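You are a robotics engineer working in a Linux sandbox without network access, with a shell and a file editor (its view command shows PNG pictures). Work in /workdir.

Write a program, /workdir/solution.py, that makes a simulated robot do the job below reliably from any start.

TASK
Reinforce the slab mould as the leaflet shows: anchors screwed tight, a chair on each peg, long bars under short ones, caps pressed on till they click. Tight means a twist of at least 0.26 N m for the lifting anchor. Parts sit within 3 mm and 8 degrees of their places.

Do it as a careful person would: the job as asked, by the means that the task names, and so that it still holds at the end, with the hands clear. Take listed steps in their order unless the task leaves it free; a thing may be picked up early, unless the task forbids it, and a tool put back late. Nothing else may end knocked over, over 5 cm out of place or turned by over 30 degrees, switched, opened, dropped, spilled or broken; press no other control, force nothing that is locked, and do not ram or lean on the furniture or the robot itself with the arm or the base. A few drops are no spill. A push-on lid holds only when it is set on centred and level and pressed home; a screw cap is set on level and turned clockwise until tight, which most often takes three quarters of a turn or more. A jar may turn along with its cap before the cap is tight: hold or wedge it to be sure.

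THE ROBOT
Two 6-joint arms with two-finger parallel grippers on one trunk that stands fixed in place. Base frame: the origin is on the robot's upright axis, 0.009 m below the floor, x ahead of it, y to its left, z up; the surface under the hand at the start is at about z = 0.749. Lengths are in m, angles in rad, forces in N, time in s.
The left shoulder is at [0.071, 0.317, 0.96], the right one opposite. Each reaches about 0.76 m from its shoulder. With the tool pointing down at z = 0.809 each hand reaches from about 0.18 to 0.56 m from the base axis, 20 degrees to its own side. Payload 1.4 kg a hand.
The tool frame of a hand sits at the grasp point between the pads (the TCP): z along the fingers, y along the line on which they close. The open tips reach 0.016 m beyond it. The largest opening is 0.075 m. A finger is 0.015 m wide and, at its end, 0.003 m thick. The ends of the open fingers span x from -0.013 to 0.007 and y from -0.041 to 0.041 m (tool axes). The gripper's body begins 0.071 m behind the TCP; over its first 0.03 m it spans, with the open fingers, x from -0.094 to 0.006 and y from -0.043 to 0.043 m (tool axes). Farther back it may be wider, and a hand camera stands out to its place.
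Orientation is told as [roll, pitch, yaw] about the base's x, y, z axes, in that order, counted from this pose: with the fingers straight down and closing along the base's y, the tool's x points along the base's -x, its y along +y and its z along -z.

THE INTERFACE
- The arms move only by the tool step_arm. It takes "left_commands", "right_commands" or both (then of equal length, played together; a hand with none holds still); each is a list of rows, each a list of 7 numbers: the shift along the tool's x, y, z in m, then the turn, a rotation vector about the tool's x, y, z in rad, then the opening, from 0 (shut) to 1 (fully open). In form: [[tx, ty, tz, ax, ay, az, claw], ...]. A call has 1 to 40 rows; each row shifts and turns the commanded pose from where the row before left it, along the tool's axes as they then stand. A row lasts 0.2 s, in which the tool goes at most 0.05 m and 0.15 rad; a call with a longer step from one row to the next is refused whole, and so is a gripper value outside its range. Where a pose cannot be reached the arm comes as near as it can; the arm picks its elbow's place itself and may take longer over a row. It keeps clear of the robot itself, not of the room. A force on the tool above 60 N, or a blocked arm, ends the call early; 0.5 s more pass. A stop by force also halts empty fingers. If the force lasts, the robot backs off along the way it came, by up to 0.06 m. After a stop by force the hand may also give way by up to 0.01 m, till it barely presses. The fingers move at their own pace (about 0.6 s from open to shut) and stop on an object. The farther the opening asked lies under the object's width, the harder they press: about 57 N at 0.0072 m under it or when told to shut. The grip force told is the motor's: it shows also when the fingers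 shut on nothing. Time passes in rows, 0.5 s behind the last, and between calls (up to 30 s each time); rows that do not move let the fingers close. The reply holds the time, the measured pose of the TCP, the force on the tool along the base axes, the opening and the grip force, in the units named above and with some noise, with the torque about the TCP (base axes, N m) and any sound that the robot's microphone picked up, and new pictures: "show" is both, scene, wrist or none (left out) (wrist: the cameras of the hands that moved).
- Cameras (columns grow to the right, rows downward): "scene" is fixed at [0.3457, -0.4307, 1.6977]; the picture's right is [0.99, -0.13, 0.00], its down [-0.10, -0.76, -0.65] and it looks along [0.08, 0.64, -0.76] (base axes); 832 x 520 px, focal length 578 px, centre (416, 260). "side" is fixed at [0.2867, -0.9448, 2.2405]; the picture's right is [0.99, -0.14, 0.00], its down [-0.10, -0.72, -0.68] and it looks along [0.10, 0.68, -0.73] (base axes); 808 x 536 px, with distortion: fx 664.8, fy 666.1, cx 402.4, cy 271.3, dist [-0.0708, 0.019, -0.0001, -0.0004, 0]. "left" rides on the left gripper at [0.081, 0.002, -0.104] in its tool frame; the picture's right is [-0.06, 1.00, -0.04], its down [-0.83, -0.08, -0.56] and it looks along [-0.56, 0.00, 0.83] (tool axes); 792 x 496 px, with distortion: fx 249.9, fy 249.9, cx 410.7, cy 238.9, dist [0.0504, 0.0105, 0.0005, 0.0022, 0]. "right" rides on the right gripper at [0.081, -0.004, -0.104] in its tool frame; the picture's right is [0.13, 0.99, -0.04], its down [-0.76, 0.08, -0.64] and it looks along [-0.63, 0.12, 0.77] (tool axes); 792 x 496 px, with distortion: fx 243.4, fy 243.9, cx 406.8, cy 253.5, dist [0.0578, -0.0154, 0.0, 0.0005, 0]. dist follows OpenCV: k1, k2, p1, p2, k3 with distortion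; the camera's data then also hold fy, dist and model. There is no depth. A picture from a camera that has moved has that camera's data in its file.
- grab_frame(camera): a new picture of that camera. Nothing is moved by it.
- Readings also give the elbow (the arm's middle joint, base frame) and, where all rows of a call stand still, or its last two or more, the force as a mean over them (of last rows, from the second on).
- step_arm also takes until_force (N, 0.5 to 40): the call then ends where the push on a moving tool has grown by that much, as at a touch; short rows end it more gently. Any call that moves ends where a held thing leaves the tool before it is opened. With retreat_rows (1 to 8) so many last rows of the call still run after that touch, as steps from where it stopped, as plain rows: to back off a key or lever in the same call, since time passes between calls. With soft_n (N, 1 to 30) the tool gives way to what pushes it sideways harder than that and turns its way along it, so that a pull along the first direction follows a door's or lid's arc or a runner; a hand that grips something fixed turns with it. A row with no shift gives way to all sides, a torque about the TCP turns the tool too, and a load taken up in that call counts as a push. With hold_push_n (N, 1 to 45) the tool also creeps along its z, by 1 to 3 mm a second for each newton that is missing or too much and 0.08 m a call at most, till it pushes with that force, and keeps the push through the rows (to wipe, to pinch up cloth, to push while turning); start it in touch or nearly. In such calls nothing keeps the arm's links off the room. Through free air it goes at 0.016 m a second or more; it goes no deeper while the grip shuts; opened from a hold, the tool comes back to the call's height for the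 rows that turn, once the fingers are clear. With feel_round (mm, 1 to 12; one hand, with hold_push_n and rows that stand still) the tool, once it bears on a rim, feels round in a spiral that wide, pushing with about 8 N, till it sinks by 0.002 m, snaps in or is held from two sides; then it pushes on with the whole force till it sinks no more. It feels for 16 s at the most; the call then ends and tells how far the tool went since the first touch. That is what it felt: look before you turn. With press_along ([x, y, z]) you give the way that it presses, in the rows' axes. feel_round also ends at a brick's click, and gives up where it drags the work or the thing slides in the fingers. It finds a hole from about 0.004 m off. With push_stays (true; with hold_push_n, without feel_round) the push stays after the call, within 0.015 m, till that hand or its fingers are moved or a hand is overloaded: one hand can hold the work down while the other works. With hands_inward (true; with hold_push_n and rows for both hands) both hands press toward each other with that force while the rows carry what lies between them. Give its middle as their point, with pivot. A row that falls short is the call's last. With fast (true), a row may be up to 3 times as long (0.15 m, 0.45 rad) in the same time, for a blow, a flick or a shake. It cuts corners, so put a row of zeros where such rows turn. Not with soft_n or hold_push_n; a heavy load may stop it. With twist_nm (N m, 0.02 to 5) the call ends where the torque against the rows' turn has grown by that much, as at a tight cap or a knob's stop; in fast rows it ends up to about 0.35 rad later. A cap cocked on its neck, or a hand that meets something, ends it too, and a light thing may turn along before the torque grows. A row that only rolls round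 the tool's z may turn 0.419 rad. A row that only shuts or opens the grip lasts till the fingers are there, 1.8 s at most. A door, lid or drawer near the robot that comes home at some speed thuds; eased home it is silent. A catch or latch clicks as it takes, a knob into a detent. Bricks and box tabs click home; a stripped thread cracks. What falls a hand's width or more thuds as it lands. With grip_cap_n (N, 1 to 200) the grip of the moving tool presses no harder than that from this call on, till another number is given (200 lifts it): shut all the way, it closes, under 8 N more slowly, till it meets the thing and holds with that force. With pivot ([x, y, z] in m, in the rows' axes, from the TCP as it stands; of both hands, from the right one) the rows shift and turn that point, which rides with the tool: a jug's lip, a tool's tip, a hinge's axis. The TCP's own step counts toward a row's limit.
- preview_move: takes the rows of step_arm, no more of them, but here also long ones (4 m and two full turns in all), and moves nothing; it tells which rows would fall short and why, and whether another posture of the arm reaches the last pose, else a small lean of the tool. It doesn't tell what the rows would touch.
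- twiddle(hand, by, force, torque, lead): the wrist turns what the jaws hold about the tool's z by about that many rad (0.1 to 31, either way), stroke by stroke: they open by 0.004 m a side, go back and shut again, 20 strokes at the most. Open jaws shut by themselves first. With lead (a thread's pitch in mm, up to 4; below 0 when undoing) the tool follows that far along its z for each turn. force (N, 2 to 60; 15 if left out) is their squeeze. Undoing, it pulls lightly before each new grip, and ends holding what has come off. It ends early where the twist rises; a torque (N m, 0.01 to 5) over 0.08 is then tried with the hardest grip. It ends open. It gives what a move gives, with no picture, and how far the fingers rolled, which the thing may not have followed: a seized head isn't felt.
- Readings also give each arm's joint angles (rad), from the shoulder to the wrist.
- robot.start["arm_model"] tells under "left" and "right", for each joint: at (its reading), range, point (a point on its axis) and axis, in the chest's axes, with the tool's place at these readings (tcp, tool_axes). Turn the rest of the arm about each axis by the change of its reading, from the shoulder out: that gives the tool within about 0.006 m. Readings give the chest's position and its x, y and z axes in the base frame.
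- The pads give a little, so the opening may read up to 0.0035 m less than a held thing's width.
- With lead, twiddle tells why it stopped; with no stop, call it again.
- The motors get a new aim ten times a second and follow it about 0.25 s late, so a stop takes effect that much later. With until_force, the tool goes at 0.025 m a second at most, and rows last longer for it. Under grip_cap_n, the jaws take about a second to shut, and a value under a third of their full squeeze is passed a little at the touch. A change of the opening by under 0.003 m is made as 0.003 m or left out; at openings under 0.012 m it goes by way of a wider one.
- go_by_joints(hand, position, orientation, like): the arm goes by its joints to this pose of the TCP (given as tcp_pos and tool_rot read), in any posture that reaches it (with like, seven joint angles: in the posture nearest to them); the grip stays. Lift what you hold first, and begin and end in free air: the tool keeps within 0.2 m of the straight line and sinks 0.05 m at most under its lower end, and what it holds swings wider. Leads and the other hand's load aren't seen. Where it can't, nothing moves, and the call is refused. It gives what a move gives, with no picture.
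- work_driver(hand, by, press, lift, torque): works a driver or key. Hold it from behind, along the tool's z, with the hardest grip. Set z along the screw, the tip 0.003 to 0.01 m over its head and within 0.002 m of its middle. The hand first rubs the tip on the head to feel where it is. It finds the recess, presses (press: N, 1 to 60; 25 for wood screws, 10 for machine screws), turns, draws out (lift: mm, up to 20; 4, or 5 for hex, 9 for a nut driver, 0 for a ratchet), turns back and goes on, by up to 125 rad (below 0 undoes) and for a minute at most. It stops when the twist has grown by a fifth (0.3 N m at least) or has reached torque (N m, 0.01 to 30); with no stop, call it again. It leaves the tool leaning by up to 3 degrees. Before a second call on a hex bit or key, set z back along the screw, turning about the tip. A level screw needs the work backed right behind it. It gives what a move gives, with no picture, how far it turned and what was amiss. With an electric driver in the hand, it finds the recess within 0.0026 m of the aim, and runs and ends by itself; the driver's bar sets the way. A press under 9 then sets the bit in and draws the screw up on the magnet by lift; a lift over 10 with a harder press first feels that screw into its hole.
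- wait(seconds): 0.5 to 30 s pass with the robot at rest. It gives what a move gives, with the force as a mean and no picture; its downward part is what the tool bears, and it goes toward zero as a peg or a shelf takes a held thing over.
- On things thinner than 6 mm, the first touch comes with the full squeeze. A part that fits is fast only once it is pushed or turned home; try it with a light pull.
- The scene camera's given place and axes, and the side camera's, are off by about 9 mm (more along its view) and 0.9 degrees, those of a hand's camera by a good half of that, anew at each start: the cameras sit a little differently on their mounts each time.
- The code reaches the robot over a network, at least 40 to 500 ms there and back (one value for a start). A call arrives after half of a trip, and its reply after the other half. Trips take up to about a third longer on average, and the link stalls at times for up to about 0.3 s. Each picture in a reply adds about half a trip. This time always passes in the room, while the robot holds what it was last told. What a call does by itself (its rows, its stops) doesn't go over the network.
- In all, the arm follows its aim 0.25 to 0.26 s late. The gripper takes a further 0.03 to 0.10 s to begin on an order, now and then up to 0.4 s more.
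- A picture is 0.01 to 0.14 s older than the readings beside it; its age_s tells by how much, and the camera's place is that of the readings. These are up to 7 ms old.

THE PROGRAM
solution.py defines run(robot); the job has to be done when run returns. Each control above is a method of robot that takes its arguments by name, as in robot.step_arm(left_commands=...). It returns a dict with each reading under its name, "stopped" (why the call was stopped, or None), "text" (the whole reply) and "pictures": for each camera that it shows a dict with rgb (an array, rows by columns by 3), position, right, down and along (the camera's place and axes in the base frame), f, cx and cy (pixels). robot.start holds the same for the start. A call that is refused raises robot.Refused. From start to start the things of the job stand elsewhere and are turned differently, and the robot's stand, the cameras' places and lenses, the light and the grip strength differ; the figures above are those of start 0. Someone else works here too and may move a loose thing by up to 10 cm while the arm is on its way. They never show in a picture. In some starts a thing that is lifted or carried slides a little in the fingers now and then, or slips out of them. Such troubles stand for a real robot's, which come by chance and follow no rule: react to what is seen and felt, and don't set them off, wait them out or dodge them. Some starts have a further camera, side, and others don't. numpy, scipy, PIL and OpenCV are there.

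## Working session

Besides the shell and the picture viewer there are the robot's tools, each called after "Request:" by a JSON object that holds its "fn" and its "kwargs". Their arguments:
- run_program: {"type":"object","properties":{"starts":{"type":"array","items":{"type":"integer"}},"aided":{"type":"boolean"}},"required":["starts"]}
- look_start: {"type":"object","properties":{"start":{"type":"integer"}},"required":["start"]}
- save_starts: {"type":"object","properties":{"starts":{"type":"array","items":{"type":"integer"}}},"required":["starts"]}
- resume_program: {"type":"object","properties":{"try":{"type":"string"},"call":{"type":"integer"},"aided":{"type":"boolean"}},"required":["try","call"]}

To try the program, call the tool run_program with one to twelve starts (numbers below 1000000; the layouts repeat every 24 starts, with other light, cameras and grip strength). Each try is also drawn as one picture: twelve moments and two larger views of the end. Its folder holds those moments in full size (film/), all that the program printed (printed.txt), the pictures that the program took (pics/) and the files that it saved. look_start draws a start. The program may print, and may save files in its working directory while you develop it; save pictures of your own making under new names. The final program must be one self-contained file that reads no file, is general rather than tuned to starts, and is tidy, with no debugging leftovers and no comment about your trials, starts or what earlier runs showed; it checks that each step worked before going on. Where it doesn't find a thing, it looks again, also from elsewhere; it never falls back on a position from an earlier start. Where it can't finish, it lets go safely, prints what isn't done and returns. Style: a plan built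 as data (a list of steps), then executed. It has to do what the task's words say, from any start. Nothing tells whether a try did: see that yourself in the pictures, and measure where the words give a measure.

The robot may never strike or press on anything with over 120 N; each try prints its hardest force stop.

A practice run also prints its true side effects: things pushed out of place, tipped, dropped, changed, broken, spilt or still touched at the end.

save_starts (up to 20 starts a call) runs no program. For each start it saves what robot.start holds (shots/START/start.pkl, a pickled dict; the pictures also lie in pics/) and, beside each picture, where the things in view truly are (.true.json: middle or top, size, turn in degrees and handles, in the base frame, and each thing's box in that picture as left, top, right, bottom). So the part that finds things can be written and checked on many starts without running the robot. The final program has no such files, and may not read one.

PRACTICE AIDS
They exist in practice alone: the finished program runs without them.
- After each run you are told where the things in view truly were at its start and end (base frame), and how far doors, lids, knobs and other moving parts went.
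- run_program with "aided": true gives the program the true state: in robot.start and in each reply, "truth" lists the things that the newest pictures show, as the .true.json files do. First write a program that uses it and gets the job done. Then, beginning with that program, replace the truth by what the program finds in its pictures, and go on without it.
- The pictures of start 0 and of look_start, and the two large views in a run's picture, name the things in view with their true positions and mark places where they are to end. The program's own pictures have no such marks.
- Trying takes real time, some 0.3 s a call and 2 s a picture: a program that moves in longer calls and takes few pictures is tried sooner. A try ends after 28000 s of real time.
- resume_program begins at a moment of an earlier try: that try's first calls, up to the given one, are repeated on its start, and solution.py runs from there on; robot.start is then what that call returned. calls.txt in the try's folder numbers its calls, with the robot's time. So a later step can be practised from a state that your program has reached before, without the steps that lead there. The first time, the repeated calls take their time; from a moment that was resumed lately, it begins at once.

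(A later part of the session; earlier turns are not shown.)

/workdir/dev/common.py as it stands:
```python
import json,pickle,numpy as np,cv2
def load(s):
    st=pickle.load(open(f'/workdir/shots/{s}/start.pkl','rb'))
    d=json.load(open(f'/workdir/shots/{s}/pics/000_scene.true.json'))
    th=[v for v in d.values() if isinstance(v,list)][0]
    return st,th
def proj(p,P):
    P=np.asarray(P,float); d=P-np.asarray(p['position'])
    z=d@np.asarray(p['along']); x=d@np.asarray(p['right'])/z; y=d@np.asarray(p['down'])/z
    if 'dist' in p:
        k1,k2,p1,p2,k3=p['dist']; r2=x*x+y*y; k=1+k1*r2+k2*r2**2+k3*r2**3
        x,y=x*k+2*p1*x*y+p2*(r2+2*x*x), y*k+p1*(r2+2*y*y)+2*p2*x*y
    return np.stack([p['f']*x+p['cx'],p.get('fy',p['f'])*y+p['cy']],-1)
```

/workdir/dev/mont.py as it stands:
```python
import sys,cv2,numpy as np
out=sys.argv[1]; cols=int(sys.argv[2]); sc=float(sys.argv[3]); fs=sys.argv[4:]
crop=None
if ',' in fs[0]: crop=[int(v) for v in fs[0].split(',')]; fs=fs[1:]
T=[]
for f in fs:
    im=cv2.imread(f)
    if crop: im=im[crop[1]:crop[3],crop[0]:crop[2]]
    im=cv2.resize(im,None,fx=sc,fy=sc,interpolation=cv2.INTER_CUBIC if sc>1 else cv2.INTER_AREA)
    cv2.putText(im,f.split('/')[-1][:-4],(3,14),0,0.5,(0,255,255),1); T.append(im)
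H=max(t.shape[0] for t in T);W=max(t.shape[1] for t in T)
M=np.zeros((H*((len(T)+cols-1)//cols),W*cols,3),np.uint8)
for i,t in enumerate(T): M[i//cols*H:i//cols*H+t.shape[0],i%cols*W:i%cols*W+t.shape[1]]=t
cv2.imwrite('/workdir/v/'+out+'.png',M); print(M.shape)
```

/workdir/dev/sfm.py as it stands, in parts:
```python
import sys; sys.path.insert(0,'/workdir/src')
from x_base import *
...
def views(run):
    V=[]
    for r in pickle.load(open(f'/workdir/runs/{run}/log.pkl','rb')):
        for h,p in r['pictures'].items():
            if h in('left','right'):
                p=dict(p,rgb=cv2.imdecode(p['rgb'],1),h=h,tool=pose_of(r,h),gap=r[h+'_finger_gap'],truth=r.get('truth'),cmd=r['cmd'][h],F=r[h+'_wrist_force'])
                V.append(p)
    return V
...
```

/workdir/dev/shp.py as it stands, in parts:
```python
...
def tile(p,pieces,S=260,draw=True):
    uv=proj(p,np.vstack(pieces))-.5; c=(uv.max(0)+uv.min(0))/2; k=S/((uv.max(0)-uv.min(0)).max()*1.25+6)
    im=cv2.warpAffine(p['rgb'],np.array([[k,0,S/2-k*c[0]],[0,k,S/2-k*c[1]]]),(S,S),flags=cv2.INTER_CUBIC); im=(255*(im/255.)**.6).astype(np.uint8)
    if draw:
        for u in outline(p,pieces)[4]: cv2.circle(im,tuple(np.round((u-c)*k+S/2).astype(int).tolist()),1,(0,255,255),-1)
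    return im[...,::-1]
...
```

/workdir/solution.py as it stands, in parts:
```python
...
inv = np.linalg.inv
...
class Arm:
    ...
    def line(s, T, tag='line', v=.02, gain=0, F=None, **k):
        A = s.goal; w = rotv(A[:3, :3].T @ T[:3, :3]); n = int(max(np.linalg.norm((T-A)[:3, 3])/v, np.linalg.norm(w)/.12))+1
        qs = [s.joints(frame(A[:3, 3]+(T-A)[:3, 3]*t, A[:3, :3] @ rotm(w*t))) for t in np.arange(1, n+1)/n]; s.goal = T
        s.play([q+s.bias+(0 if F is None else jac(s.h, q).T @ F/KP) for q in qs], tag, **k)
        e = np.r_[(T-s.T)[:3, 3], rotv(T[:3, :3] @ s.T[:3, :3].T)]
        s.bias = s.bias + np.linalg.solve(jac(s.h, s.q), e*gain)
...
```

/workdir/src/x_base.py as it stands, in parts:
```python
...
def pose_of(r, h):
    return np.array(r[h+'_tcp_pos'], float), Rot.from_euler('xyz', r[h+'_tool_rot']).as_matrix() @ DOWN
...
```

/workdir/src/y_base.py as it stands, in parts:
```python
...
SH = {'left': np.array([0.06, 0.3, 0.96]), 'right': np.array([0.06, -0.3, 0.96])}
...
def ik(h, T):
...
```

View /workdir/v/top.png

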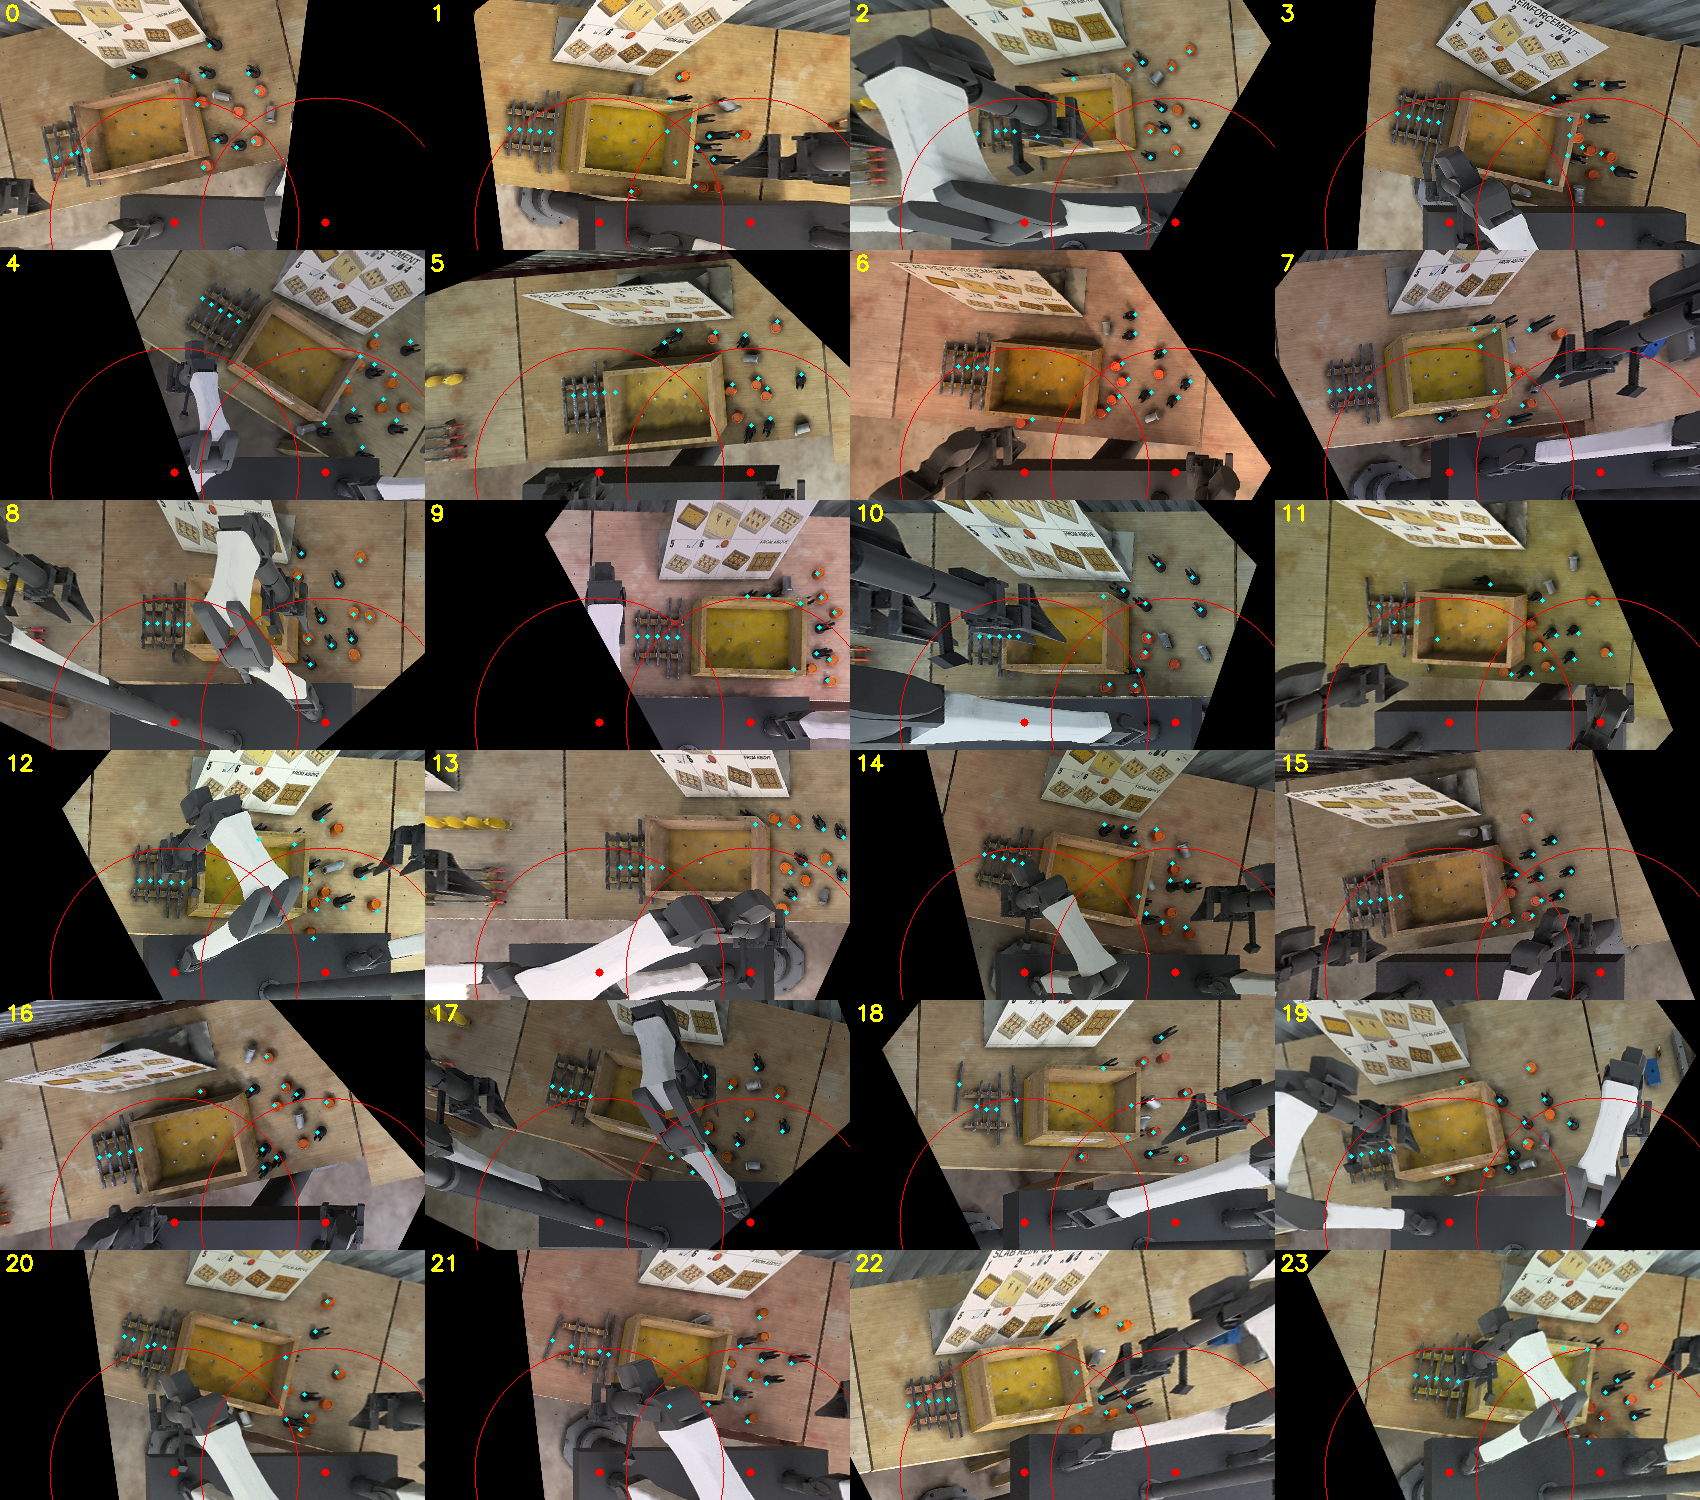

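```bash
cd /workdir/dev; python - <<'E'
from sfm import *
from common import load
import os
for s in sorted(map(int,os.listdir('../shots'))):
    st,th=load(s); o=[]
    for h in SH:
        p,R=pose_of(st,h); o.append('%s q%s'%(np.round(p,2).tolist(),np.round(ik(h,p,R),1).tolist()))
    print(s,*o)
print(th[-1])
E
```

```text
0 [0.16, 0.54, 1.0] q[1.0, 0.1, 1.7, 1.4, 0.0, 1.0] [0.39, -0.3, 0.88] q[-0.0, 0.5, 1.6, 1.1, -0.0, -0.0]
1 [0.28, 0.18, 1.0] q[-0.4, 0.1, 1.7, 1.4, -0.0, -0.4] [0.26, -0.07, 1.0] q[0.8, 0.3, 1.5, 1.4, 0.0, 0.7]
2 [0.29, 0.43, 1.0] q[0.4, 0.1, 1.7, 1.4, 0.0, 0.4] [0.29, -0.17, 1.02] q[0.4, 0.1, 1.5, 1.5, 0.0, 0.4]
3 [0.27, 0.45, 0.98] q[0.5, 0.1, 1.7, 1.3, 0.0, 0.5] [0.25, -0.48, 0.98] q[-0.6, 0.1, 1.7, 1.3, -0.0, -0.6]
4 [0.4, 0.3, 0.88] q[-0.0, 0.5, 1.6, 1.0, 0.0, 0.0] [0.19, -0.63, 0.88] q[-1.1, 0.4, 1.7, 1.0, -0.0, -1.1]
5 [0.27, 0.05, 0.99] q[-0.8, 0.3, 1.4, 1.4, 0.0, -0.8] [0.24, -0.49, 0.99] q[-0.7, 0.1, 1.7, 1.3, -0.0, -0.7]
6 [0.31, 0.11, 0.98] q[-0.6, 0.3, 1.5, 1.4, -0.0, -0.6] [0.25, -0.48, 0.98] q[-0.6, 0.1, 1.7, 1.3, -0.0, -0.6]
7 [0.28, 0.28, 0.99] q[-0.1, -0.0, 1.8, 1.4, -0.0, -0.1] [0.31, -0.37, 0.99] q[-0.2, 0.1, 1.6, 1.4, -0.0, -0.2]
8 [0.3, 0.38, 0.99] q[0.3, 0.1, 1.6, 1.4, 0.0, 0.3] [0.26, -0.29, 0.99] q[0.0, -0.1, 1.9, 1.4, 0.0, 0.0]
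9 [0.31, 0.3, 1.0] q[0.0, 0.1, 1.7, 1.4, 0.0, 0.0] [0.16, -0.54, 1.0] q[-1.0, 0.0, 1.7, 1.4, -0.0, -1.0]
10 [0.3, 0.15, 0.99] q[-0.5, 0.2, 1.6, 1.4, 0.0, -0.5] [0.3, -0.13, 0.99] q[0.5, 0.2, 1.5, 1.4, 0.0, 0.5]
11 [0.33, 0.21, 1.0] q[-0.3, 0.2, 1.5, 1.4, -0.0, -0.3] [0.28, -0.44, 0.99] q[-0.5, 0.1, 1.7, 1.4, -0.0, -0.5]
12 [0.3, 0.39, 0.98] q[0.3, 0.1, 1.7, 1.3, 0.0, 0.3] [0.31, -0.25, 1.01] q[0.2, 0.1, 1.6, 1.5, 0.0, 0.2]
13 [0.31, 0.3, 0.99] q[0.0, 0.1, 1.7, 1.4, 0.0, 0.0] [0.16, -0.54, 0.99] q[-1.0, 0.0, 1.7, 1.4, -0.0, -1.0]
14 [0.28, 0.43, 1.0] q[0.4, 0.1, 1.7, 1.4, 0.0, 0.4] [0.28, -0.18, 1.0] q[0.4, 0.1, 1.7, 1.4, 0.0, 0.4]
15 [0.28, 0.27, 1.02] q[-0.1, -0.0, 1.7, 1.5, -0.0, -0.1] [0.31, -0.38, 0.99] q[-0.3, 0.1, 1.7, 1.4, -0.0, -0.3]
16 [0.28, 0.18, 1.0] q[-0.4, 0.1, 1.7, 1.4, 0.0, -0.4] [0.28, -0.44, 0.99] q[-0.5, 0.1, 1.7, 1.4, -0.0, -0.5]
17 [0.28, 0.43, 0.98] q[0.5, 0.1, 1.7, 1.3, 0.0, 0.5] [0.33, -0.22, 0.98] q[0.3, 0.2, 1.6, 1.3, 0.0, 0.3]
18 [0.26, 0.07, 0.99] q[-0.7, 0.2, 1.5, 1.4, 0.0, -0.7] [0.24, -0.49, 0.99] q[-0.7, 0.1, 1.7, 1.3, -0.0, -0.7]
19 [0.28, 0.28, 0.99] q[-0.1, -0.0, 1.8, 1.3, -0.0, -0.1] [0.31, -0.38, 0.99] q[-0.3, 0.1, 1.7, 1.4, -0.0, -0.3]
20 [0.29, 0.42, 1.0] q[0.4, 0.1, 1.6, 1.4, 0.0, 0.4] [0.29, -0.17, 1.0] q[0.4, 0.1, 1.6, 1.4, -0.0, 0.4]
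21 [0.3, 0.41, 0.99] q[0.4, 0.1, 1.7, 1.4, 0.0, 0.4] [0.3, -0.26, 0.99] q[0.2, 0.1, 1.7, 1.4, 0.0, 0.1]
22 [0.25, 0.31, 0.99] q[0.0, -0.2, 1.9, 1.4, -0.0, 0.0] [0.32, -0.35, 0.98] q[-0.2, 0.1, 1.7, 1.3, -0.0, -0.1]
23 [0.3, 0.39, 0.99] q[0.3, 0.1, 1.7, 1.4, 0.0, 0.3] [0.33, -0.28, 1.0] q[0.1, 0.2, 1.6, 1.4, 0.0, 0.1]
24 [0.29, 0.33, 1.0] q[0.1, 0.0, 1.7, 1.4, 0.0, 0.1] [0.39, -0.3, 0.88] q[-0.0, 0.5, 1.6, 1.1, -0.0, -0.0]
25 [0.33, 0.22, 1.0] q[-0.3, 0.2, 1.5, 1.4, 0.0, -0.3] [0.29, -0.42, 0.99] q[-0.4, 0.1, 1.7, 1.4, -0.0, -0.4]
28 [0.32, 0.35, 1.0] q[0.2, 0.1, 1.6, 1.4, 0.0, 0.1] [0.28, -0.38, 1.03] q[-0.3, 0.0, 1.6, 1.5, 0.0, -0.3]
42 [0.26, 0.08, 0.99] q[-0.7, 0.2, 1.5, 1.4, 0.0, -0.7] [0.34, -0.21, 0.99] q[0.3, 0.2, 1.5, 1.4, 0.0, 0.3]
48 [0.23, 0.32, 1.0] q[0.1, -0.2, 1.9, 1.4, -0.0, 0.1] [0.4, -0.3, 0.88] q[-0.0, 0.5, 1.6, 1.0, 0.0, -0.0]
66 [0.28, 0.44, 0.99] q[0.5, 0.1, 1.7, 1.4, 0.0, 0.5] [0.3, -0.15, 0.99] q[0.5, 0.2, 1.6, 1.4, 0.0, 0.5]
100018 [0.3, 0.15, 0.99] q[-0.5, 0.2, 1.6, 1.4, -0.0, -0.5] [0.31, -0.14, 0.99] q[0.5, 0.2, 1.5, 1.4, -0.0, 0.5]
{'name': 'chair cap', 'centre': [0.34, -0.181, 0.746], 'size': [0.039, 0.039, 0.016], 'yaw': -121.0, 'tilt': 0, 'foot_top_z': [0.738, 0.754], 'box': [368, 309, 388, 329]}
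```

```bash
cd /workdir; mkdir -p old; mv src/x*.py src/y*.py old/; sed -i "s#/workdir/src#/workdir/old#" dev/sfm.py; cat > src/s1_geometry.py <<'E'
"""Reinforce the slab mould: anchors, chairs, long bars, short bars, caps.

The hand cameras survey the bench and calibrate the arms. The job is then laid out as a list
of steps. Each step plans its grasps and regrasps, seats one part and checks the result.
Lengths are in metres, angles in radians, and poses are 4 x 4 matrices.
"""
import itertools
from dataclasses import dataclass, field, replace
from functools import cached_property

import cv2
import numpy as np
from numpy.linalg import inv, norm
from scipy.spatial import ConvexHull
from scipy.spatial.transform import Rotation

PI = np.pi
MM = 0.001
UP = np.array([0.0, 0.0, 1.0])


class Trouble(Exception):
    """An action did not have the effect that it should have had."""


# ---------------------------------------------------------------------------- geometry

def turn(axis, angle):
    """Rotations about coordinate axis 0, 1 or 2."""
    out = np.tile(np.eye(4), np.shape(angle) + (1, 1))
    i, j = (axis + 1) % 3, (axis + 2) % 3
    out[..., i, i] = out[..., j, j] = np.cos(angle)
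    out[..., j, i] = np.sin(angle)
    out[..., i, j] = -out[..., j, i]
    return out


def shift(x=0.0, y=0.0, z=0.0):
    """Translations."""
    offset = np.stack(np.broadcast_arrays(x, y, z), -1)
    out = np.tile(np.eye(4), offset.shape[:-1] + (1, 1))
    out[..., :3, 3] = offset
    return out


def frame(position, axes):
    out = shift(*position)
    out[:3, :3] = axes
    return out


def nudged(pose, step):
    """The pose shifted by step[:3] and turned about its own origin by step[3:]."""
    spin = cv2.Rodrigues(np.array(step[3:], float))[0]
    return frame(pose[:3, 3] + step[:3], spin @ pose[:3, :3])


def difference(pose, target):
    """The step that nudges pose onto target."""
    spin = Rotation.from_matrix(target[:3, :3] @ pose[:3, :3].T).as_rotvec()
    return np.r_[target[:3, 3] - pose[:3, 3], spin]


def apply(pose, points):
    """Points moved by one pose, or a list of points moved by each of several poses."""
    if pose.ndim == 2:
        return np.asarray(points) @ pose[:3, :3].T + pose[:3, 3]
    return points @ np.swapaxes(pose[..., :3, :3], -1, -2) + pose[..., None, :3, 3]


def unit(vectors):
    return vectors / np.maximum(norm(vectors, axis=-1, keepdims=True), 1e-12)


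def wrap(angle, period=2 * PI):
    return (angle + period / 2) % period - period / 2


def heading(vector):
    return np.arctan2(vector[..., 1], vector[..., 0])


def grid(*axes):
    """All combinations of the values given, one to a row."""
    return np.stack(np.meshgrid(*axes, indexing="ij"), -1).reshape(-1, len(axes))


def slopes(function, x, steps):
    """Jacobian of a function by forward differences."""
    here = function(x)
    return np.stack([(function(x + e * s) - here) / s for e, s in zip(np.eye(len(x)), steps)], -1)


def fit_plane(points, tolerance, accept):
    """Point, normal and members of the best-filled plane whose normal is acceptable."""
    a, b, c = points[np.random.default_rng(0).integers(len(points), size=(3, 600))]
    normals = unit(np.cross(b - a, c - a))
    members = np.abs(points @ normals.T - (a * normals).sum(1)) < tolerance
    members = members[:, np.argmax(members.sum(0) * accept(normals))]
    for _ in range(5):
        if members.sum() < 12:
            return None
        centre = points[members].mean(0)
        normal = np.linalg.svd(points[members] - centre, full_matrices=False)[2][2]
        members = np.abs((points - centre) @ normal) < tolerance
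    return centre, normal * np.sign(normal[2]), members


E
cat > src/s2_arms.py <<'E'
# ---------------------------------------------------------------------------- arms

SHOULDERS = {"left": shift(0.06, 0.3, 0.96), "right": shift(0.06, -0.3, 0.96)}
SHOULDER_OUT, UPPER_ARM, FOREARM, WRIST_LINK = 0.02, 0.264, (0.245, 0.0, 0.06), 0.074
WRIST_TO_TCP = np.array([0.044, 0.0, 0.1664])
JOINT_LOW = np.array([-2.0, -1.536, 0.24, -1.536, -1.536, -2.059])
JOINT_HIGH = np.array([2.0, 2.059, 3.054, 1.536, 1.536, 2.059])
STIFFNESS = np.array([80.0, 80.0, 80.0, 10.0, 10.0, 10.0])
BACKLASH = np.array([2.5, 0.7, 0.3, 0.3, 1.0, 0.9]) * 1e-3
FULL_GAP = 0.075


def forward(joints):
    """Tool poses in the shoulder's frame."""
    q = np.moveaxis(np.asarray(joints, float), -1, 0)
    return (turn(2, q[0]) @ shift(SHOULDER_OUT) @ turn(1, q[1]) @ shift(z=UPPER_ARM)
            @ turn(1, q[2] - PI / 2) @ shift(*FOREARM) @ turn(1, q[3]) @ shift(WRIST_LINK)
            @ turn(2, q[4]) @ turn(0, q[5]) @ turn(1, PI / 2) @ shift(*WRIST_TO_TCP))


def inverse(poses):
    """Joint angles for tool poses in the shoulder's frame; NaN where out of reach."""
    axes = poses[..., :3, :3]
    wrist = poses[..., :3, 3] - axes @ WRIST_TO_TCP
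    swing = heading(wrist)
    m = turn(2, -swing)[..., :3, :3] @ axes @ turn(1, -PI / 2)[:3, :3]
    pitch = np.arctan2(-m[..., 2, 0], m[..., 0, 0])
    out = norm(wrist[..., :2], axis=-1) - SHOULDER_OUT - WRIST_LINK * np.cos(pitch)
    up = wrist[..., 2] + WRIST_LINK * np.sin(pitch)
    fore = norm(FOREARM)
    cosine = (out ** 2 + up ** 2 - UPPER_ARM ** 2 - fore ** 2) / (2 * UPPER_ARM * fore)
    bend = np.arccos(np.where(np.abs(cosine) <= 1, cosine, np.nan))
    lift = np.arctan2(out, up) - np.arctan2(fore * np.sin(bend), UPPER_ARM + fore * cosine)
    elbow = bend + np.arctan2(FOREARM[2], FOREARM[0])
    return np.stack([swing, lift, elbow, pitch - lift - elbow + PI / 2,
                     np.arcsin(np.clip(m[..., 1, 0], -1, 1)),
                     np.arctan2(-m[..., 1, 2], m[..., 1, 1])], -1)


def joint_room(joints):
    """How far the joints stay from their limits; negative where they can't be taken."""
    room = np.minimum(joints - JOINT_LOW, JOINT_HIGH - joints).min(-1)
    return np.nan_to_num(room, nan=-1.0)


def jacobian(joints, point):
    """How a frame that rides with the tool moves with each joint."""
    poses = forward(joints + np.eye(7, 6) * 1e-5) @ point
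    return np.stack([difference(poses[6], pose) for pose in poses[:6]], 1) * 1e5


class Arm:
    """One arm: its readings, its commanded pose and its calibration."""

    def __init__(self, name, reply):
        self.name = name
        self.base = SHOULDERS[name]
        self.offsets = np.zeros(6)
        self.links = None
        self.read(reply)
        self.command = self.motors
        self.opening = self.gap
        self.bias = np.zeros(6)
        self.held = None
        picture = reply["pictures"][name]
        axes = np.stack([picture[key] for key in ("right", "down", "along")], 1)
        self.mount = inv(self.tool) @ frame(picture["position"], Rotation.from_matrix(axes).as_matrix())

    def read(self, reply):
        self.position, self.orientation, self.force, self.torque, self.gap = (
            np.array(reply[f"{self.name}_{key}"], float)[()]
            for key in ("tcp_pos", "tool_rot", "wrist_force", "wrist_torque", "finger_gap"))
        axes = Rotation.from_euler("xyz", self.orientation).as_matrix() * [-1, 1, -1]
        self.motors = self.joints_as_read(frame(self.position, axes), reply)
        last = self.motors if self.links is None else self.links
        self.links = np.clip(last, self.motors - BACKLASH, self.motors + BACKLASH)

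    def joints_as_read(self, pose, reply):
        """The pose is read more finely than the angles, but says little of a straight arm."""
        joints = inverse(inv(SHOULDERS[self.name]) @ pose)
        if joints[2] > 0.33:
            return joints
        swing, lift, _, elbow, pitch = reply[f"{self.name}_joint angles"][:5]
        return np.r_[joints[0], lift, elbow, pitch, joints[4:]]

    @property
    def tool(self):
        return self.pose_at(self.links)

    def pose_at(self, joints):
        return self.base @ forward(joints + self.offsets)

    def joints_for(self, poses):
        return inverse(inv(self.base) @ poses) - self.offsets

    def rows_along(self, path, pace):
        """Rows that take the commanded pose through a list of joint angles."""
        rows, claw = [], float(np.clip(self.opening / FULL_GAP, 0, 1))
        for joints in path:
            probe = forward(np.linspace(self.command, joints, 9))
            steps = np.array([difference(a, b) for a, b in zip(probe, probe[1:])]) * 8
            count = max(norm(steps[:, :3], axis=1).max() / 0.042, norm(steps[:, 3:], axis=1).max() / 0.135)
            poses = forward(np.linspace(self.command, joints, int(count / pace) + 2))
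            rows += [[*difference(np.eye(4), step).tolist(), claw] for step in inv(poses[:-1]) @ poses[1:]]
            self.command = np.array(joints, float)
        return rows


class Rig:
    """The link to the robot."""

    def __init__(self, robot):
        self.robot = robot
        self.arms = [Arm(name, robot.start) for name in SHOULDERS]
        self.heard = ""

    def read(self, reply):
        self.heard += "".join(line for line in reply["text"].splitlines() if line.startswith("heard"))
        for arm in self.arms:
            arm.read(reply)

    def play(self, paths, pace=1.0, rest=0, look=False, **options):
        """Play a joint path for each arm given. Returns why it stopped early, and the views."""
        rows = {arm: arm.rows_along(path, pace) for arm, path in paths.items()}
        count = max(map(len, rows.values())) + rest + 2 * look
        for own in rows.values():
            own += [[0.0] * 6 + own[-1][6:]] * (count - len(own))
        for first in range(0, count, 40):
            commands = {f"{arm.name}_commands": own[first:first + 40] for arm, own in rows.items()}
            show = "wrist" if look and first + 40 >= count else "none"
            reply = self.robot.step_arm(**commands, show=show, **options)
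            self.read(reply)
            if reply["stopped"] or "commanded pose" in reply["text"]:
                for arm in paths:
                    self.rest(arm)
                return reply["stopped"] or "the hand fell short", []
        return None, [View(arm, reply["pictures"][arm.name]) for arm in paths if look]

    def rest(self, arm):
        """Command the arm to stay just where it is."""
        arm.command, arm.bias = arm.motors, np.zeros(6)
        try:
            self.read(self.robot.go_by_joints(hand=arm.name, position=arm.position.tolist(),
                                              orientation=arm.orientation.tolist()))
        except self.robot.Refused:
            pass


E
cat > src/s3_view.py <<'E'
class View:
    def __init__(self, arm, picture): pass
SURVEY = [(0.0, 0.0, 1.7, 1.44, 0.0, 0.0), (0.75, 0.5, 1.1, 1.35, 0.0, 0.3),
          (0.5, 0.8, 0.7, 1.3, 0.25, -1.6), (0.9, 0.05, 1.7, 1.35, -0.2, 1.5),
          (0.1, 0.5, 1.1, 1.35, 0.0, 1.7), (-0.1, 0.35, 1.6, 1.4, 0.1, -1.0),
          (-0.75, 0.5, 1.1, 1.35, 0.0, -0.3), (-0.5, 0.8, 0.7, 1.3, -0.25, 1.6),
          (-0.9, 0.05, 1.7, 1.35, 0.2, -1.5)]
def run(robot):
    rig = Rig(robot)
    for q in SURVEY:
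        print(rig.play({a: [np.array(q)] for a in rig.arms}, look=True)[0], end=' ')
E
cat > src/z_debug.py <<'E'


import pickle as _pk, time as _time
class _Spy:
    def __init__(s, robot):
        s._r = robot; s.start = robot.start; s.Refused = robot.Refused; s.f = open('log.pkl', 'wb'); s.n = 0; s.keep('start', {}, robot.start)
    def keep(s, name, k, r):
        if isinstance(r, dict): r = dict(r, pictures={c: dict(v, rgb=cv2.imencode('.png', v['rgb'])[1]) for c, v in (r.get('pictures') or {}).items()})
        _pk.dump((name, k, r), s.f); s.f.flush()
    def __getattr__(s, name):
        def call(**k):
            s.n += 1
            try: r = getattr(s._r, name)(**k)
            except s.Refused as e: s.keep(name, k, str(e)); raise
            s.keep(name, k, r); return r
        return call
_run = run
def run(robot):
    _run(_Spy(robot))
E
cat > build.sh <<'E'
#!/bin/bash
cd /workdir; cat src/s[0-9]*.py > dev/sol.py
if [ "$1" = final ]; then cp dev/sol.py solution.py; else cat dev/sol.py src/z_debug.py $@ > solution.py; fi
E
chmod +x build.sh; ./build.sh; cd dev; python - <<'E'
from sol import *
import pickle
np.set_printoptions(precision=3,suppress=True)
for q in SURVEY: T=SHOULDERS['right']@forward(q); print(T[:3,3],np.abs(inverse(forward(q))-q).max()<1e-9)
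for r in pickle.load(open('../runs/005_start10/log.pkl','rb'))[3:30:9]:
  for h in SHOULDERS:
    T=frame(r[h+'_tcp_pos'],Rotation.from_euler('xyz',r[h+'_tool_rot']).as_matrix()*[-1,1,-1]); print(inverse(inv(SHOULDERS[h])@T),r[h+'_joint angles'])
E
```

```text
[ 0.287 -0.3    1.011] True
[ 0.342 -0.019  1.   ] True
[ 0.529 -0.046  0.99 ] True
[ 0.234 -0.065  0.993] True
[ 0.498 -0.212  1.01 ] True
[ 0.343 -0.349  0.94 ] True
[ 0.342 -0.581  1.   ] True
[ 0.529 -0.554  0.99 ] True
[ 0.234 -0.535  0.993] True
[-0.721  0.486  1.401  1.01   0.11  -0.048] [0.721, 0.485, 0.0, 1.401, 1.011, 1.681, 0.047]
[-0.997 -0.096  1.598  1.302 -0.005  0.005] [-0.997, -0.096, 0.0, 1.597, 1.302, 1.576, 0.005]
[-0.095  0.099  2.157  0.621 -0.452 -1.248] [0.094, 0.098, 0.0, 2.157, 0.621, 1.119, 1.248]
[-0.997 -0.096  1.598  1.302 -0.005  0.005] [-0.997, -0.096, 0.0, 1.599, 1.302, 1.576, 0.005]
[-0.478 -0.052  1.808  1.162 -0.086 -0.881] [0.478, -0.052, 0.0, 1.808, 1.161, 1.485, 0.881]
[-0.997 -0.096  1.598  1.302 -0.005  0.005] [-0.997, -0.096, 0.0, 1.599, 1.302, 1.576, 0.005]
```

Request:
{"fn": "run_program", "kwargs": {"starts": [240,244,251,255,258,262], "aided": true}}

```text
start 240: the program ran to its end; ended at 35 s after 9 calls; force stops 0; side effects: none; picture: runs/020_start240/film.png
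truly, at the start (base frame, m): bar chair middle [0.649, 0.188, 0.774], turned -175.0 degrees; bar chair middle [0.657, 0.005, 0.774], turned -113.0 degrees; bar chair middle [0.645, 0.468, 0.774], turned 43.0 degrees; bar chair middle [0.766, 0.164, 0.774], turned -152.0 degrees; bar chair middle [0.386, 0.129, 0.774], turned 141.0 degrees; bar chair middle [0.361, 0.053, 0.774], turned -99.0 degrees; short ribbed bar middle [0.307, 0.817, 0.771], turned -76.0 degrees; short ribbed bar middle [0.319, 0.773, 0.771], turned -76.0 degrees; short ribbed bar middle [0.33, 0.716, 0.771], turned -76.0 degrees; long ribbed bar middle [0.339, 0.692, 0.771], turned -76.0 degrees; long ribbed bar middle [0.35, 0.648, 0.771], turned -76.0 degrees; chair cap middle [0.382, -0.013, 0.757], turned 131.0 degrees; chair cap middle [0.583, -0.024, 0.757], turned 158.0 degrees; chair cap middle [0.627, 0.293, 0.757], turned 77.0 degrees; chair cap middle [0.532, 0.212, 0.757], turned -65.0 degrees; chair cap middle [0.278, 0.187, 0.757], turned -119.0 degrees
truly, at the end (base frame, m): bar chair middle [0.649, 0.188, 0.774], turned -175.0 degrees; bar chair middle [0.657, 0.005, 0.774], turned -113.0 degrees; bar chair middle [0.645, 0.468, 0.774], turned 43.0 degrees; bar chair middle [0.766, 0.164, 0.774], turned -152.0 degrees; bar chair middle [0.386, 0.129, 0.774], turned 141.0 degrees; bar chair middle [0.361, 0.053, 0.774], turned -99.0 degrees; short ribbed bar middle [0.307, 0.817, 0.771], turned -76.0 degrees; short ribbed bar middle [0.319, 0.773, 0.771], turned -76.0 degrees; short ribbed bar middle [0.33, 0.716, 0.771], turned -76.0 degrees; long ribbed bar middle [0.339, 0.692, 0.771], turned -76.0 degrees; long ribbed bar middle [0.35, 0.648, 0.771], turned -76.0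 degrees; chair cap middle [0.382, -0.013, 0.757], turned 131.0 degrees; chair cap middle [0.583, -0.024, 0.757], turned 158.0 degrees; chair cap middle [0.627, 0.293, 0.757], turned 77.0 degrees; chair cap middle [0.532, 0.212, 0.757], turned -65.0 degrees; chair cap middle [0.278, 0.187, 0.757], turned -119.0 degrees
None None None None None None None None None

start 244: the program ran to its end; ended at 36 s after 9 calls; force stops 0; side effects: none; picture: runs/020_start244/film.png
truly, at the start (base frame, m): bar chair middle [0.492, -0.497, 0.774], turned 143.0 degrees; bar chair middle [0.272, -0.548, 0.774], turned 67.0 degrees; bar chair middle [0.594, -0.643, 0.774], turned -136.0 degrees; bar chair middle [0.256, -0.297, 0.774], turned -152.0 degrees; bar chair middle [0.317, -0.36, 0.774], turned 107.0 degrees; bar chair middle [0.3, -0.422, 0.774], turned 55.0 degrees; short ribbed bar middle [0.756, 0.191, 0.771], turned -123.0 degrees; short ribbed bar middle [0.733, 0.155, 0.771], turned -123.0 degrees; short ribbed bar middle [0.71, 0.119, 0.771], turned -123.0 degrees; long ribbed bar middle [0.687, 0.083, 0.771], turned -123.0 degrees; long ribbed bar middle [0.664, 0.047, 0.771], turned -123.0 degrees; chair cap middle [0.426, -0.391, 0.757], turned 3.0 degrees; chair cap middle [0.451, -0.576, 0.757], turned -74.0 degrees; chair cap middle [0.609, -0.504, 0.757], turned -14.0 degrees; chair cap middle [0.352, -0.532, 0.757], turned 108.0 degrees; chair cap middle [0.525, -0.443, 0.757], turned 148.0 degrees
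truly, at the end (base frame, m): bar chair middle [0.492, -0.497, 0.774], turned 143.0 degrees; bar chair middle [0.272, -0.548, 0.774], turned 67.0 degrees; bar chair middle [0.594, -0.643, 0.774], turned -136.0 degrees; bar chair middle [0.256, -0.297, 0.774], turned -152.0 degrees; bar chair middle [0.317, -0.36, 0.774], turned 107.0 degrees; bar chair middle [0.3, -0.422, 0.774], turned 55.0 degrees; short ribbed bar middle [0.756, 0.191, 0.771], turned -123.0 degrees; short ribbed bar middle [0.733, 0.155, 0.771], turned -123.0 degrees; short ribbed bar middle [0.71, 0.119, 0.771], turned -123.0 degrees; long ribbed bar middle [0.687, 0.083, 0.771], turned -123.0 degrees; long ribbed bar middle [0.664, 0.047, 0.771], turned -123.0 degrees; chair cap middle [0.426, -0.391, 0.757], turned 3.0 degrees; chair cap middle [0.451, -0.576, 0.757], turned -74.0 degrees; chair cap middle [0.609, -0.504, 0.757], turned -14.0 degrees; chair cap middle [0.352, -0.532, 0.757], turned 108.0 degrees; chair cap middle [0.525, -0.443, 0.757], turned 148.0 degrees
None None None None None None None None None

start 251: the program ran to its end; ended at 36 s after 9 calls; force stops 0; side effects: none; picture: runs/020_start251/film.png
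truly, at the start (base frame, m): bar chair middle [0.549, -0.068, 0.769], turned -14.0 degrees; bar chair middle [0.406, -0.127, 0.769], turned -136.0 degrees; bar chair middle [0.416, -0.214, 0.769], turned 180.0 degrees; bar chair middle [0.255, -0.025, 0.769], turned 110.0 degrees; bar chair middle [0.613, 0.138, 0.769], turned -142.0 degrees; bar chair middle [0.313, -0.199, 0.769], turned -160.0 degrees; short ribbed bar middle [0.524, 0.587, 0.752], turned 94.0 degrees; short ribbed bar middle [0.459, 0.522, 0.767], turned -93.0 degrees; short ribbed bar middle [0.457, 0.482, 0.767], turned -93.0 degrees; long ribbed bar middle [0.459, 0.429, 0.767], turned -92.0 degrees; long ribbed bar middle [0.391, 0.352, 0.752], turned -92.0 degrees; chair cap middle [0.276, -0.11, 0.755], turned -163.0 degrees; chair cap middle [0.536, -0.29, 0.755], turned 1.0 degrees; chair cap middle [0.353, -0.078, 0.755], turned 15.0 degrees; chair cap middle [0.33, -0.342, 0.755], turned 167.0 degrees; chair cap middle [0.253, 0.054, 0.755], turned -92.0 degrees
truly, at the end (base frame, m): bar chair middle [0.549, -0.068, 0.769], turned -14.0 degrees; bar chair middle [0.406, -0.127, 0.769], turned -136.0 degrees; bar chair middle [0.416, -0.214, 0.769], turned 180.0 degrees; bar chair middle [0.255, -0.025, 0.769], turned 110.0 degrees; bar chair middle [0.613, 0.138, 0.769], turned -142.0 degrees; bar chair middle [0.313, -0.199, 0.769], turned -160.0 degrees; short ribbed bar middle [0.524, 0.587, 0.752], turned 94.0 degrees; short ribbed bar middle [0.459, 0.522, 0.767], turned -93.0 degrees; short ribbed bar middle [0.457, 0.482, 0.767], turned -93.0 degrees; long ribbed bar middle [0.459, 0.429, 0.767], turned -92.0 degrees; long ribbed bar middle [0.391, 0.352, 0.752],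 turned -92.0 degrees; chair cap middle [0.276, -0.11, 0.755], turned -163.0 degrees; chair cap middle [0.536, -0.29, 0.755], turned 1.0 degrees; chair cap middle [0.353, -0.078, 0.755], turned 15.0 degrees; chair cap middle [0.33, -0.342, 0.755], turned 167.0 degrees; chair cap middle [0.253, 0.054, 0.755], turned -92.0 degrees
None None None None None None None None None

start 255: the program ran to its end; ended at 37 s after 9 calls; force stops 0; side effects: none; picture: runs/020_start255/film.png
truly, at the start (base frame, m): bar chair middle [0.53, -0.033, 0.761], turned -99.0 degrees; bar chair middle [0.37, -0.147, 0.761], turned 105.0 degrees; bar chair middle [0.462, -0.187, 0.761], turned -179.0 degrees; bar chair middle [0.585, -0.117, 0.761], turned 104.0 degrees; bar chair middle [0.45, 0.035, 0.761], turned -24.0 degrees; bar chair middle [0.44, -0.065, 0.761], turned 99.0 degrees; short ribbed bar middle [0.339, 0.658, 0.758], turned -81.0 degrees; short ribbed bar middle [0.345, 0.618, 0.758], turned -81.0 degrees; short ribbed bar middle [0.352, 0.579, 0.758], turned -81.0 degrees; long ribbed bar middle [0.358, 0.539, 0.758], turned -81.0 degrees; long ribbed bar middle [0.364, 0.5, 0.758], turned -81.0 degrees; chair cap middle [0.673, -0.02, 0.745], turned -158.0 degrees; chair cap middle [0.262, 0.051, 0.745], turned 80.0 degrees; chair cap middle [0.289, -0.028, 0.745], turned -145.0 degrees; chair cap middle [0.256, 0.121, 0.745], turned 157.0 degrees; chair cap middle [0.348, -0.064, 0.745], turned -73.0 degrees
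truly, at the end (base frame, m): bar chair middle [0.53, -0.033, 0.761], turned -99.0 degrees; bar chair middle [0.37, -0.147, 0.761], turned 105.0 degrees; bar chair middle [0.462, -0.187, 0.761], turned -179.0 degrees; bar chair middle [0.585, -0.117, 0.761], turned 104.0 degrees; bar chair middle [0.45, 0.035, 0.761], turned -24.0 degrees; bar chair middle [0.44, -0.065, 0.761], turned 99.0 degrees; short ribbed bar middle [0.339, 0.658, 0.758], turned -81.0 degrees; short ribbed bar middle [0.345, 0.618, 0.758], turned -81.0 degrees; short ribbed bar middle [0.352, 0.579, 0.758], turned -81.0 degrees; long ribbed bar middle [0.358, 0.539, 0.758], turned -81.0 degrees; long ribbed bar middle [0.364, 0.5, 0.758], turned -81.0 degrees; chair cap middle [0.673, -0.02, 0.745], turned -158.0 degrees; chair cap middle [0.262, 0.051, 0.745], turned 80.0 degrees; chair cap middle [0.289, -0.028, 0.745], turned -145.0 degrees; chair cap middle [0.256, 0.121, 0.745], turned 157.0 degrees; chair cap middle [0.348, -0.064, 0.745], turned -73.0 degrees
None None None None None None None None None

start 258: the program ran to its end; ended at 35 s after 9 calls; force stops 0; side effects: none; picture: runs/020_start258/film.png
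truly, at the start (base frame, m): bar chair middle [0.526, -0.127, 0.762], turned 60.0 degrees; bar chair middle [0.4, -0.109, 0.762], turned -178.0 degrees; bar chair middle [0.675, -0.013, 0.762], turned -165.0 degrees; bar chair middle [0.438, -0.333, 0.762], turned -75.0 degrees; bar chair middle [0.334, -0.201, 0.762], turned -75.0 degrees; bar chair middle [0.798, -0.244, 0.762], turned 112.0 degrees; short ribbed bar middle [0.612, 0.563, 0.745], turned -98.0 degrees; short ribbed bar middle [0.524, 0.495, 0.76], turned -99.0 degrees; short ribbed bar middle [0.512, 0.453, 0.76], turned -92.0 degrees; long ribbed bar middle [0.51, 0.413, 0.76], turned -92.0 degrees; long ribbed bar middle [0.548, 0.333, 0.745], turned -87.0 degrees; chair cap middle [0.422, -0.213, 0.748], turned 23.0 degrees; chair cap middle [0.31, -0.322, 0.748], turned 168.0 degrees; chair cap middle [0.7, -0.172, 0.748], turned 35.0 degrees; chair cap middle [0.576, -0.341, 0.748], turned 156.0 degrees; chair cap middle [0.323, 0.073, 0.748], turned 104.0 degrees
truly, at the end (base frame, m): bar chair middle [0.526, -0.127, 0.762], turned 60.0 degrees; bar chair middle [0.4, -0.109, 0.762], turned -178.0 degrees; bar chair middle [0.675, -0.013, 0.762], turned -165.0 degrees; bar chair middle [0.438, -0.333, 0.762], turned -75.0 degrees; bar chair middle [0.334, -0.201, 0.762], turned -75.0 degrees; bar chair middle [0.798, -0.244, 0.762], turned 112.0 degrees; short ribbed bar middle [0.612, 0.563, 0.745], turned -98.0 degrees; short ribbed bar middle [0.524, 0.495, 0.76], turned -99.0 degrees; short ribbed bar middle [0.512, 0.453, 0.76], turned -92.0 degrees; long ribbed bar middle [0.51, 0.413, 0.76], turned -92.0 degrees; long ribbed bar middle [0.548, 0.333, 0.745], turned -87.0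 degrees; chair cap middle [0.422, -0.213, 0.748], turned 23.0 degrees; chair cap middle [0.31, -0.322, 0.748], turned 168.0 degrees; chair cap middle [0.7, -0.172, 0.748], turned 35.0 degrees; chair cap middle [0.576, -0.341, 0.748], turned 156.0 degrees; chair cap middle [0.323, 0.073, 0.748], turned 104.0 degrees
None None None None None None None None None

start 262: the program ran to its end; ended at 36 s after 9 calls; force stops 0; side effects: none; picture: runs/020_start262/film.png
truly, at the start (base frame, m): bar chair middle [0.639, 0.213, 0.76], turned -109.0 degrees; bar chair middle [0.707, 0.104, 0.76], turned 52.0 degrees; bar chair middle [0.381, -0.096, 0.76], turned 9.0 degrees; bar chair middle [0.359, -0.004, 0.76], turned 84.0 degrees; bar chair middle [0.325, -0.116, 0.76], turned -149.0 degrees; bar chair middle [0.558, 0.171, 0.76], turned -65.0 degrees; short ribbed bar middle [0.329, 0.765, 0.757], turned -81.0 degrees; short ribbed bar middle [0.335, 0.726, 0.757], turned -81.0 degrees; short ribbed bar middle [0.342, 0.686, 0.757], turned -81.0 degrees; long ribbed bar middle [0.348, 0.645, 0.757], turned -81.0 degrees; long ribbed bar middle [0.354, 0.607, 0.757], turned -81.0 degrees; chair cap middle [0.653, -0.082, 0.744], turned -102.0 degrees; chair cap middle [0.458, 0.093, 0.744], turned -118.0 degrees; chair cap middle [0.321, 0.078, 0.744], turned -44.0 degrees; chair cap middle [0.3, -0.024, 0.744], turned 2.0 degrees; chair cap middle [0.709, 0.01, 0.744], turned -35.0 degrees
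truly, at the end (base frame, m): bar chair middle [0.639, 0.213, 0.76], turned -109.0 degrees; bar chair middle [0.707, 0.104, 0.76], turned 52.0 degrees; bar chair middle [0.381, -0.096, 0.76], turned 9.0 degrees; bar chair middle [0.359, -0.004, 0.76], turned 84.0 degrees; bar chair middle [0.325, -0.116, 0.76], turned -149.0 degrees; bar chair middle [0.558, 0.171, 0.76], turned -65.0 degrees; short ribbed bar middle [0.329, 0.765, 0.757], turned -81.0 degrees; short ribbed bar middle [0.335, 0.726, 0.757], turned -81.0 degrees; short ribbed bar middle [0.342, 0.686, 0.757], turned -81.0 degrees; long ribbed bar middle [0.348, 0.645, 0.757], turned -81.0 degrees; long ribbed bar middle [0.354, 0.607, 0.757], turned -81.0 degrees; chair cap middle [0.653, -0.082, 0.744], turned -102.0 degrees; chair cap middle [0.458, 0.093, 0.744], turned -118.0 degrees; chair cap middle [0.321, 0.078, 0.744], turned -44.0 degrees; chair cap middle [0.3, -0.024, 0.744], turned 2.0 degrees; chair cap middle [0.709, 0.01, 0.744], turned -35.0 degrees
None None None None None None None None None
```

```bash
cd /workdir; python dev/mont.py a 4 0.48 $(ls runs/020_start244/pics/*.png | grep -v /000_ | head -18) runs/020_start251/pics/00[3]_left.png runs/020_start258/pics/003_left.png
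```

```text
[ WARN:0@0.232] global loadsave.cpp:275 findDecoder imread_('runs/020_start251/pics/00[3]_left.png'): can't open/read file: check file path/integrity
Traceback (most recent call last):
  File "/workdir/dev/mont.py", line 9, in <module>
    im=cv2.resize(im,None,fx=sc,fy=sc,interpolation=cv2.INTER_CUBIC if sc>1 else cv2.INTER_AREA)
cv2.error: OpenCV(4.12.0) /io/opencv/modules/imgproc/src/resize.cpp:4208: error: (-215:Assertion failed) !ssize.empty() in function 'resize'
```

View /workdir/v/a.png

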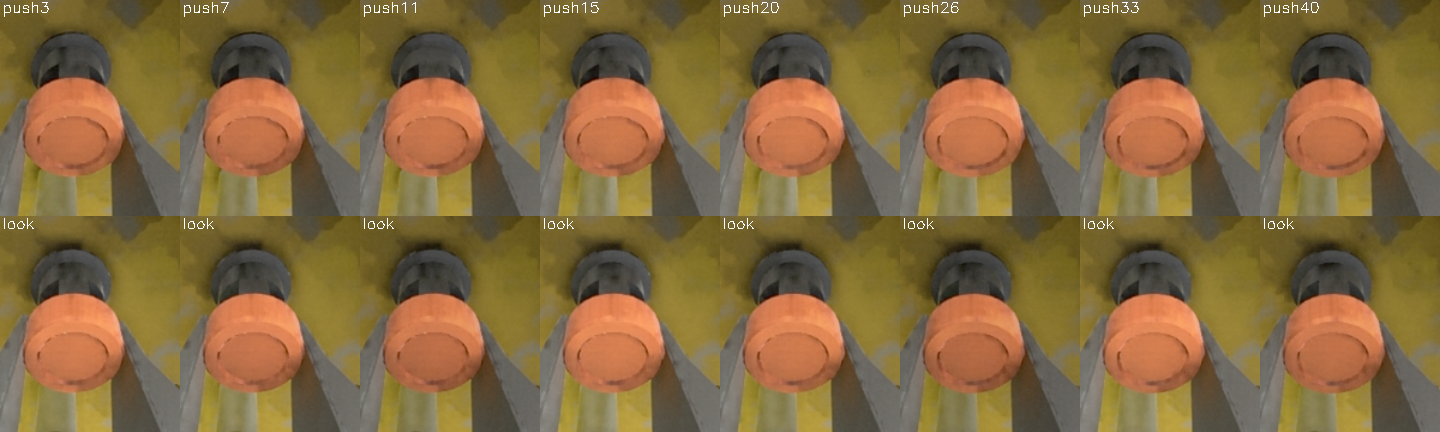

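```bash
cd /workdir; rm v/a.png; python dev/mont.py a 4 0.48 $(ls runs/020_start244/pics/*{left,right}.png | grep -v /000_ | head -20)
```

```text
(1190, 1520, 3)
```

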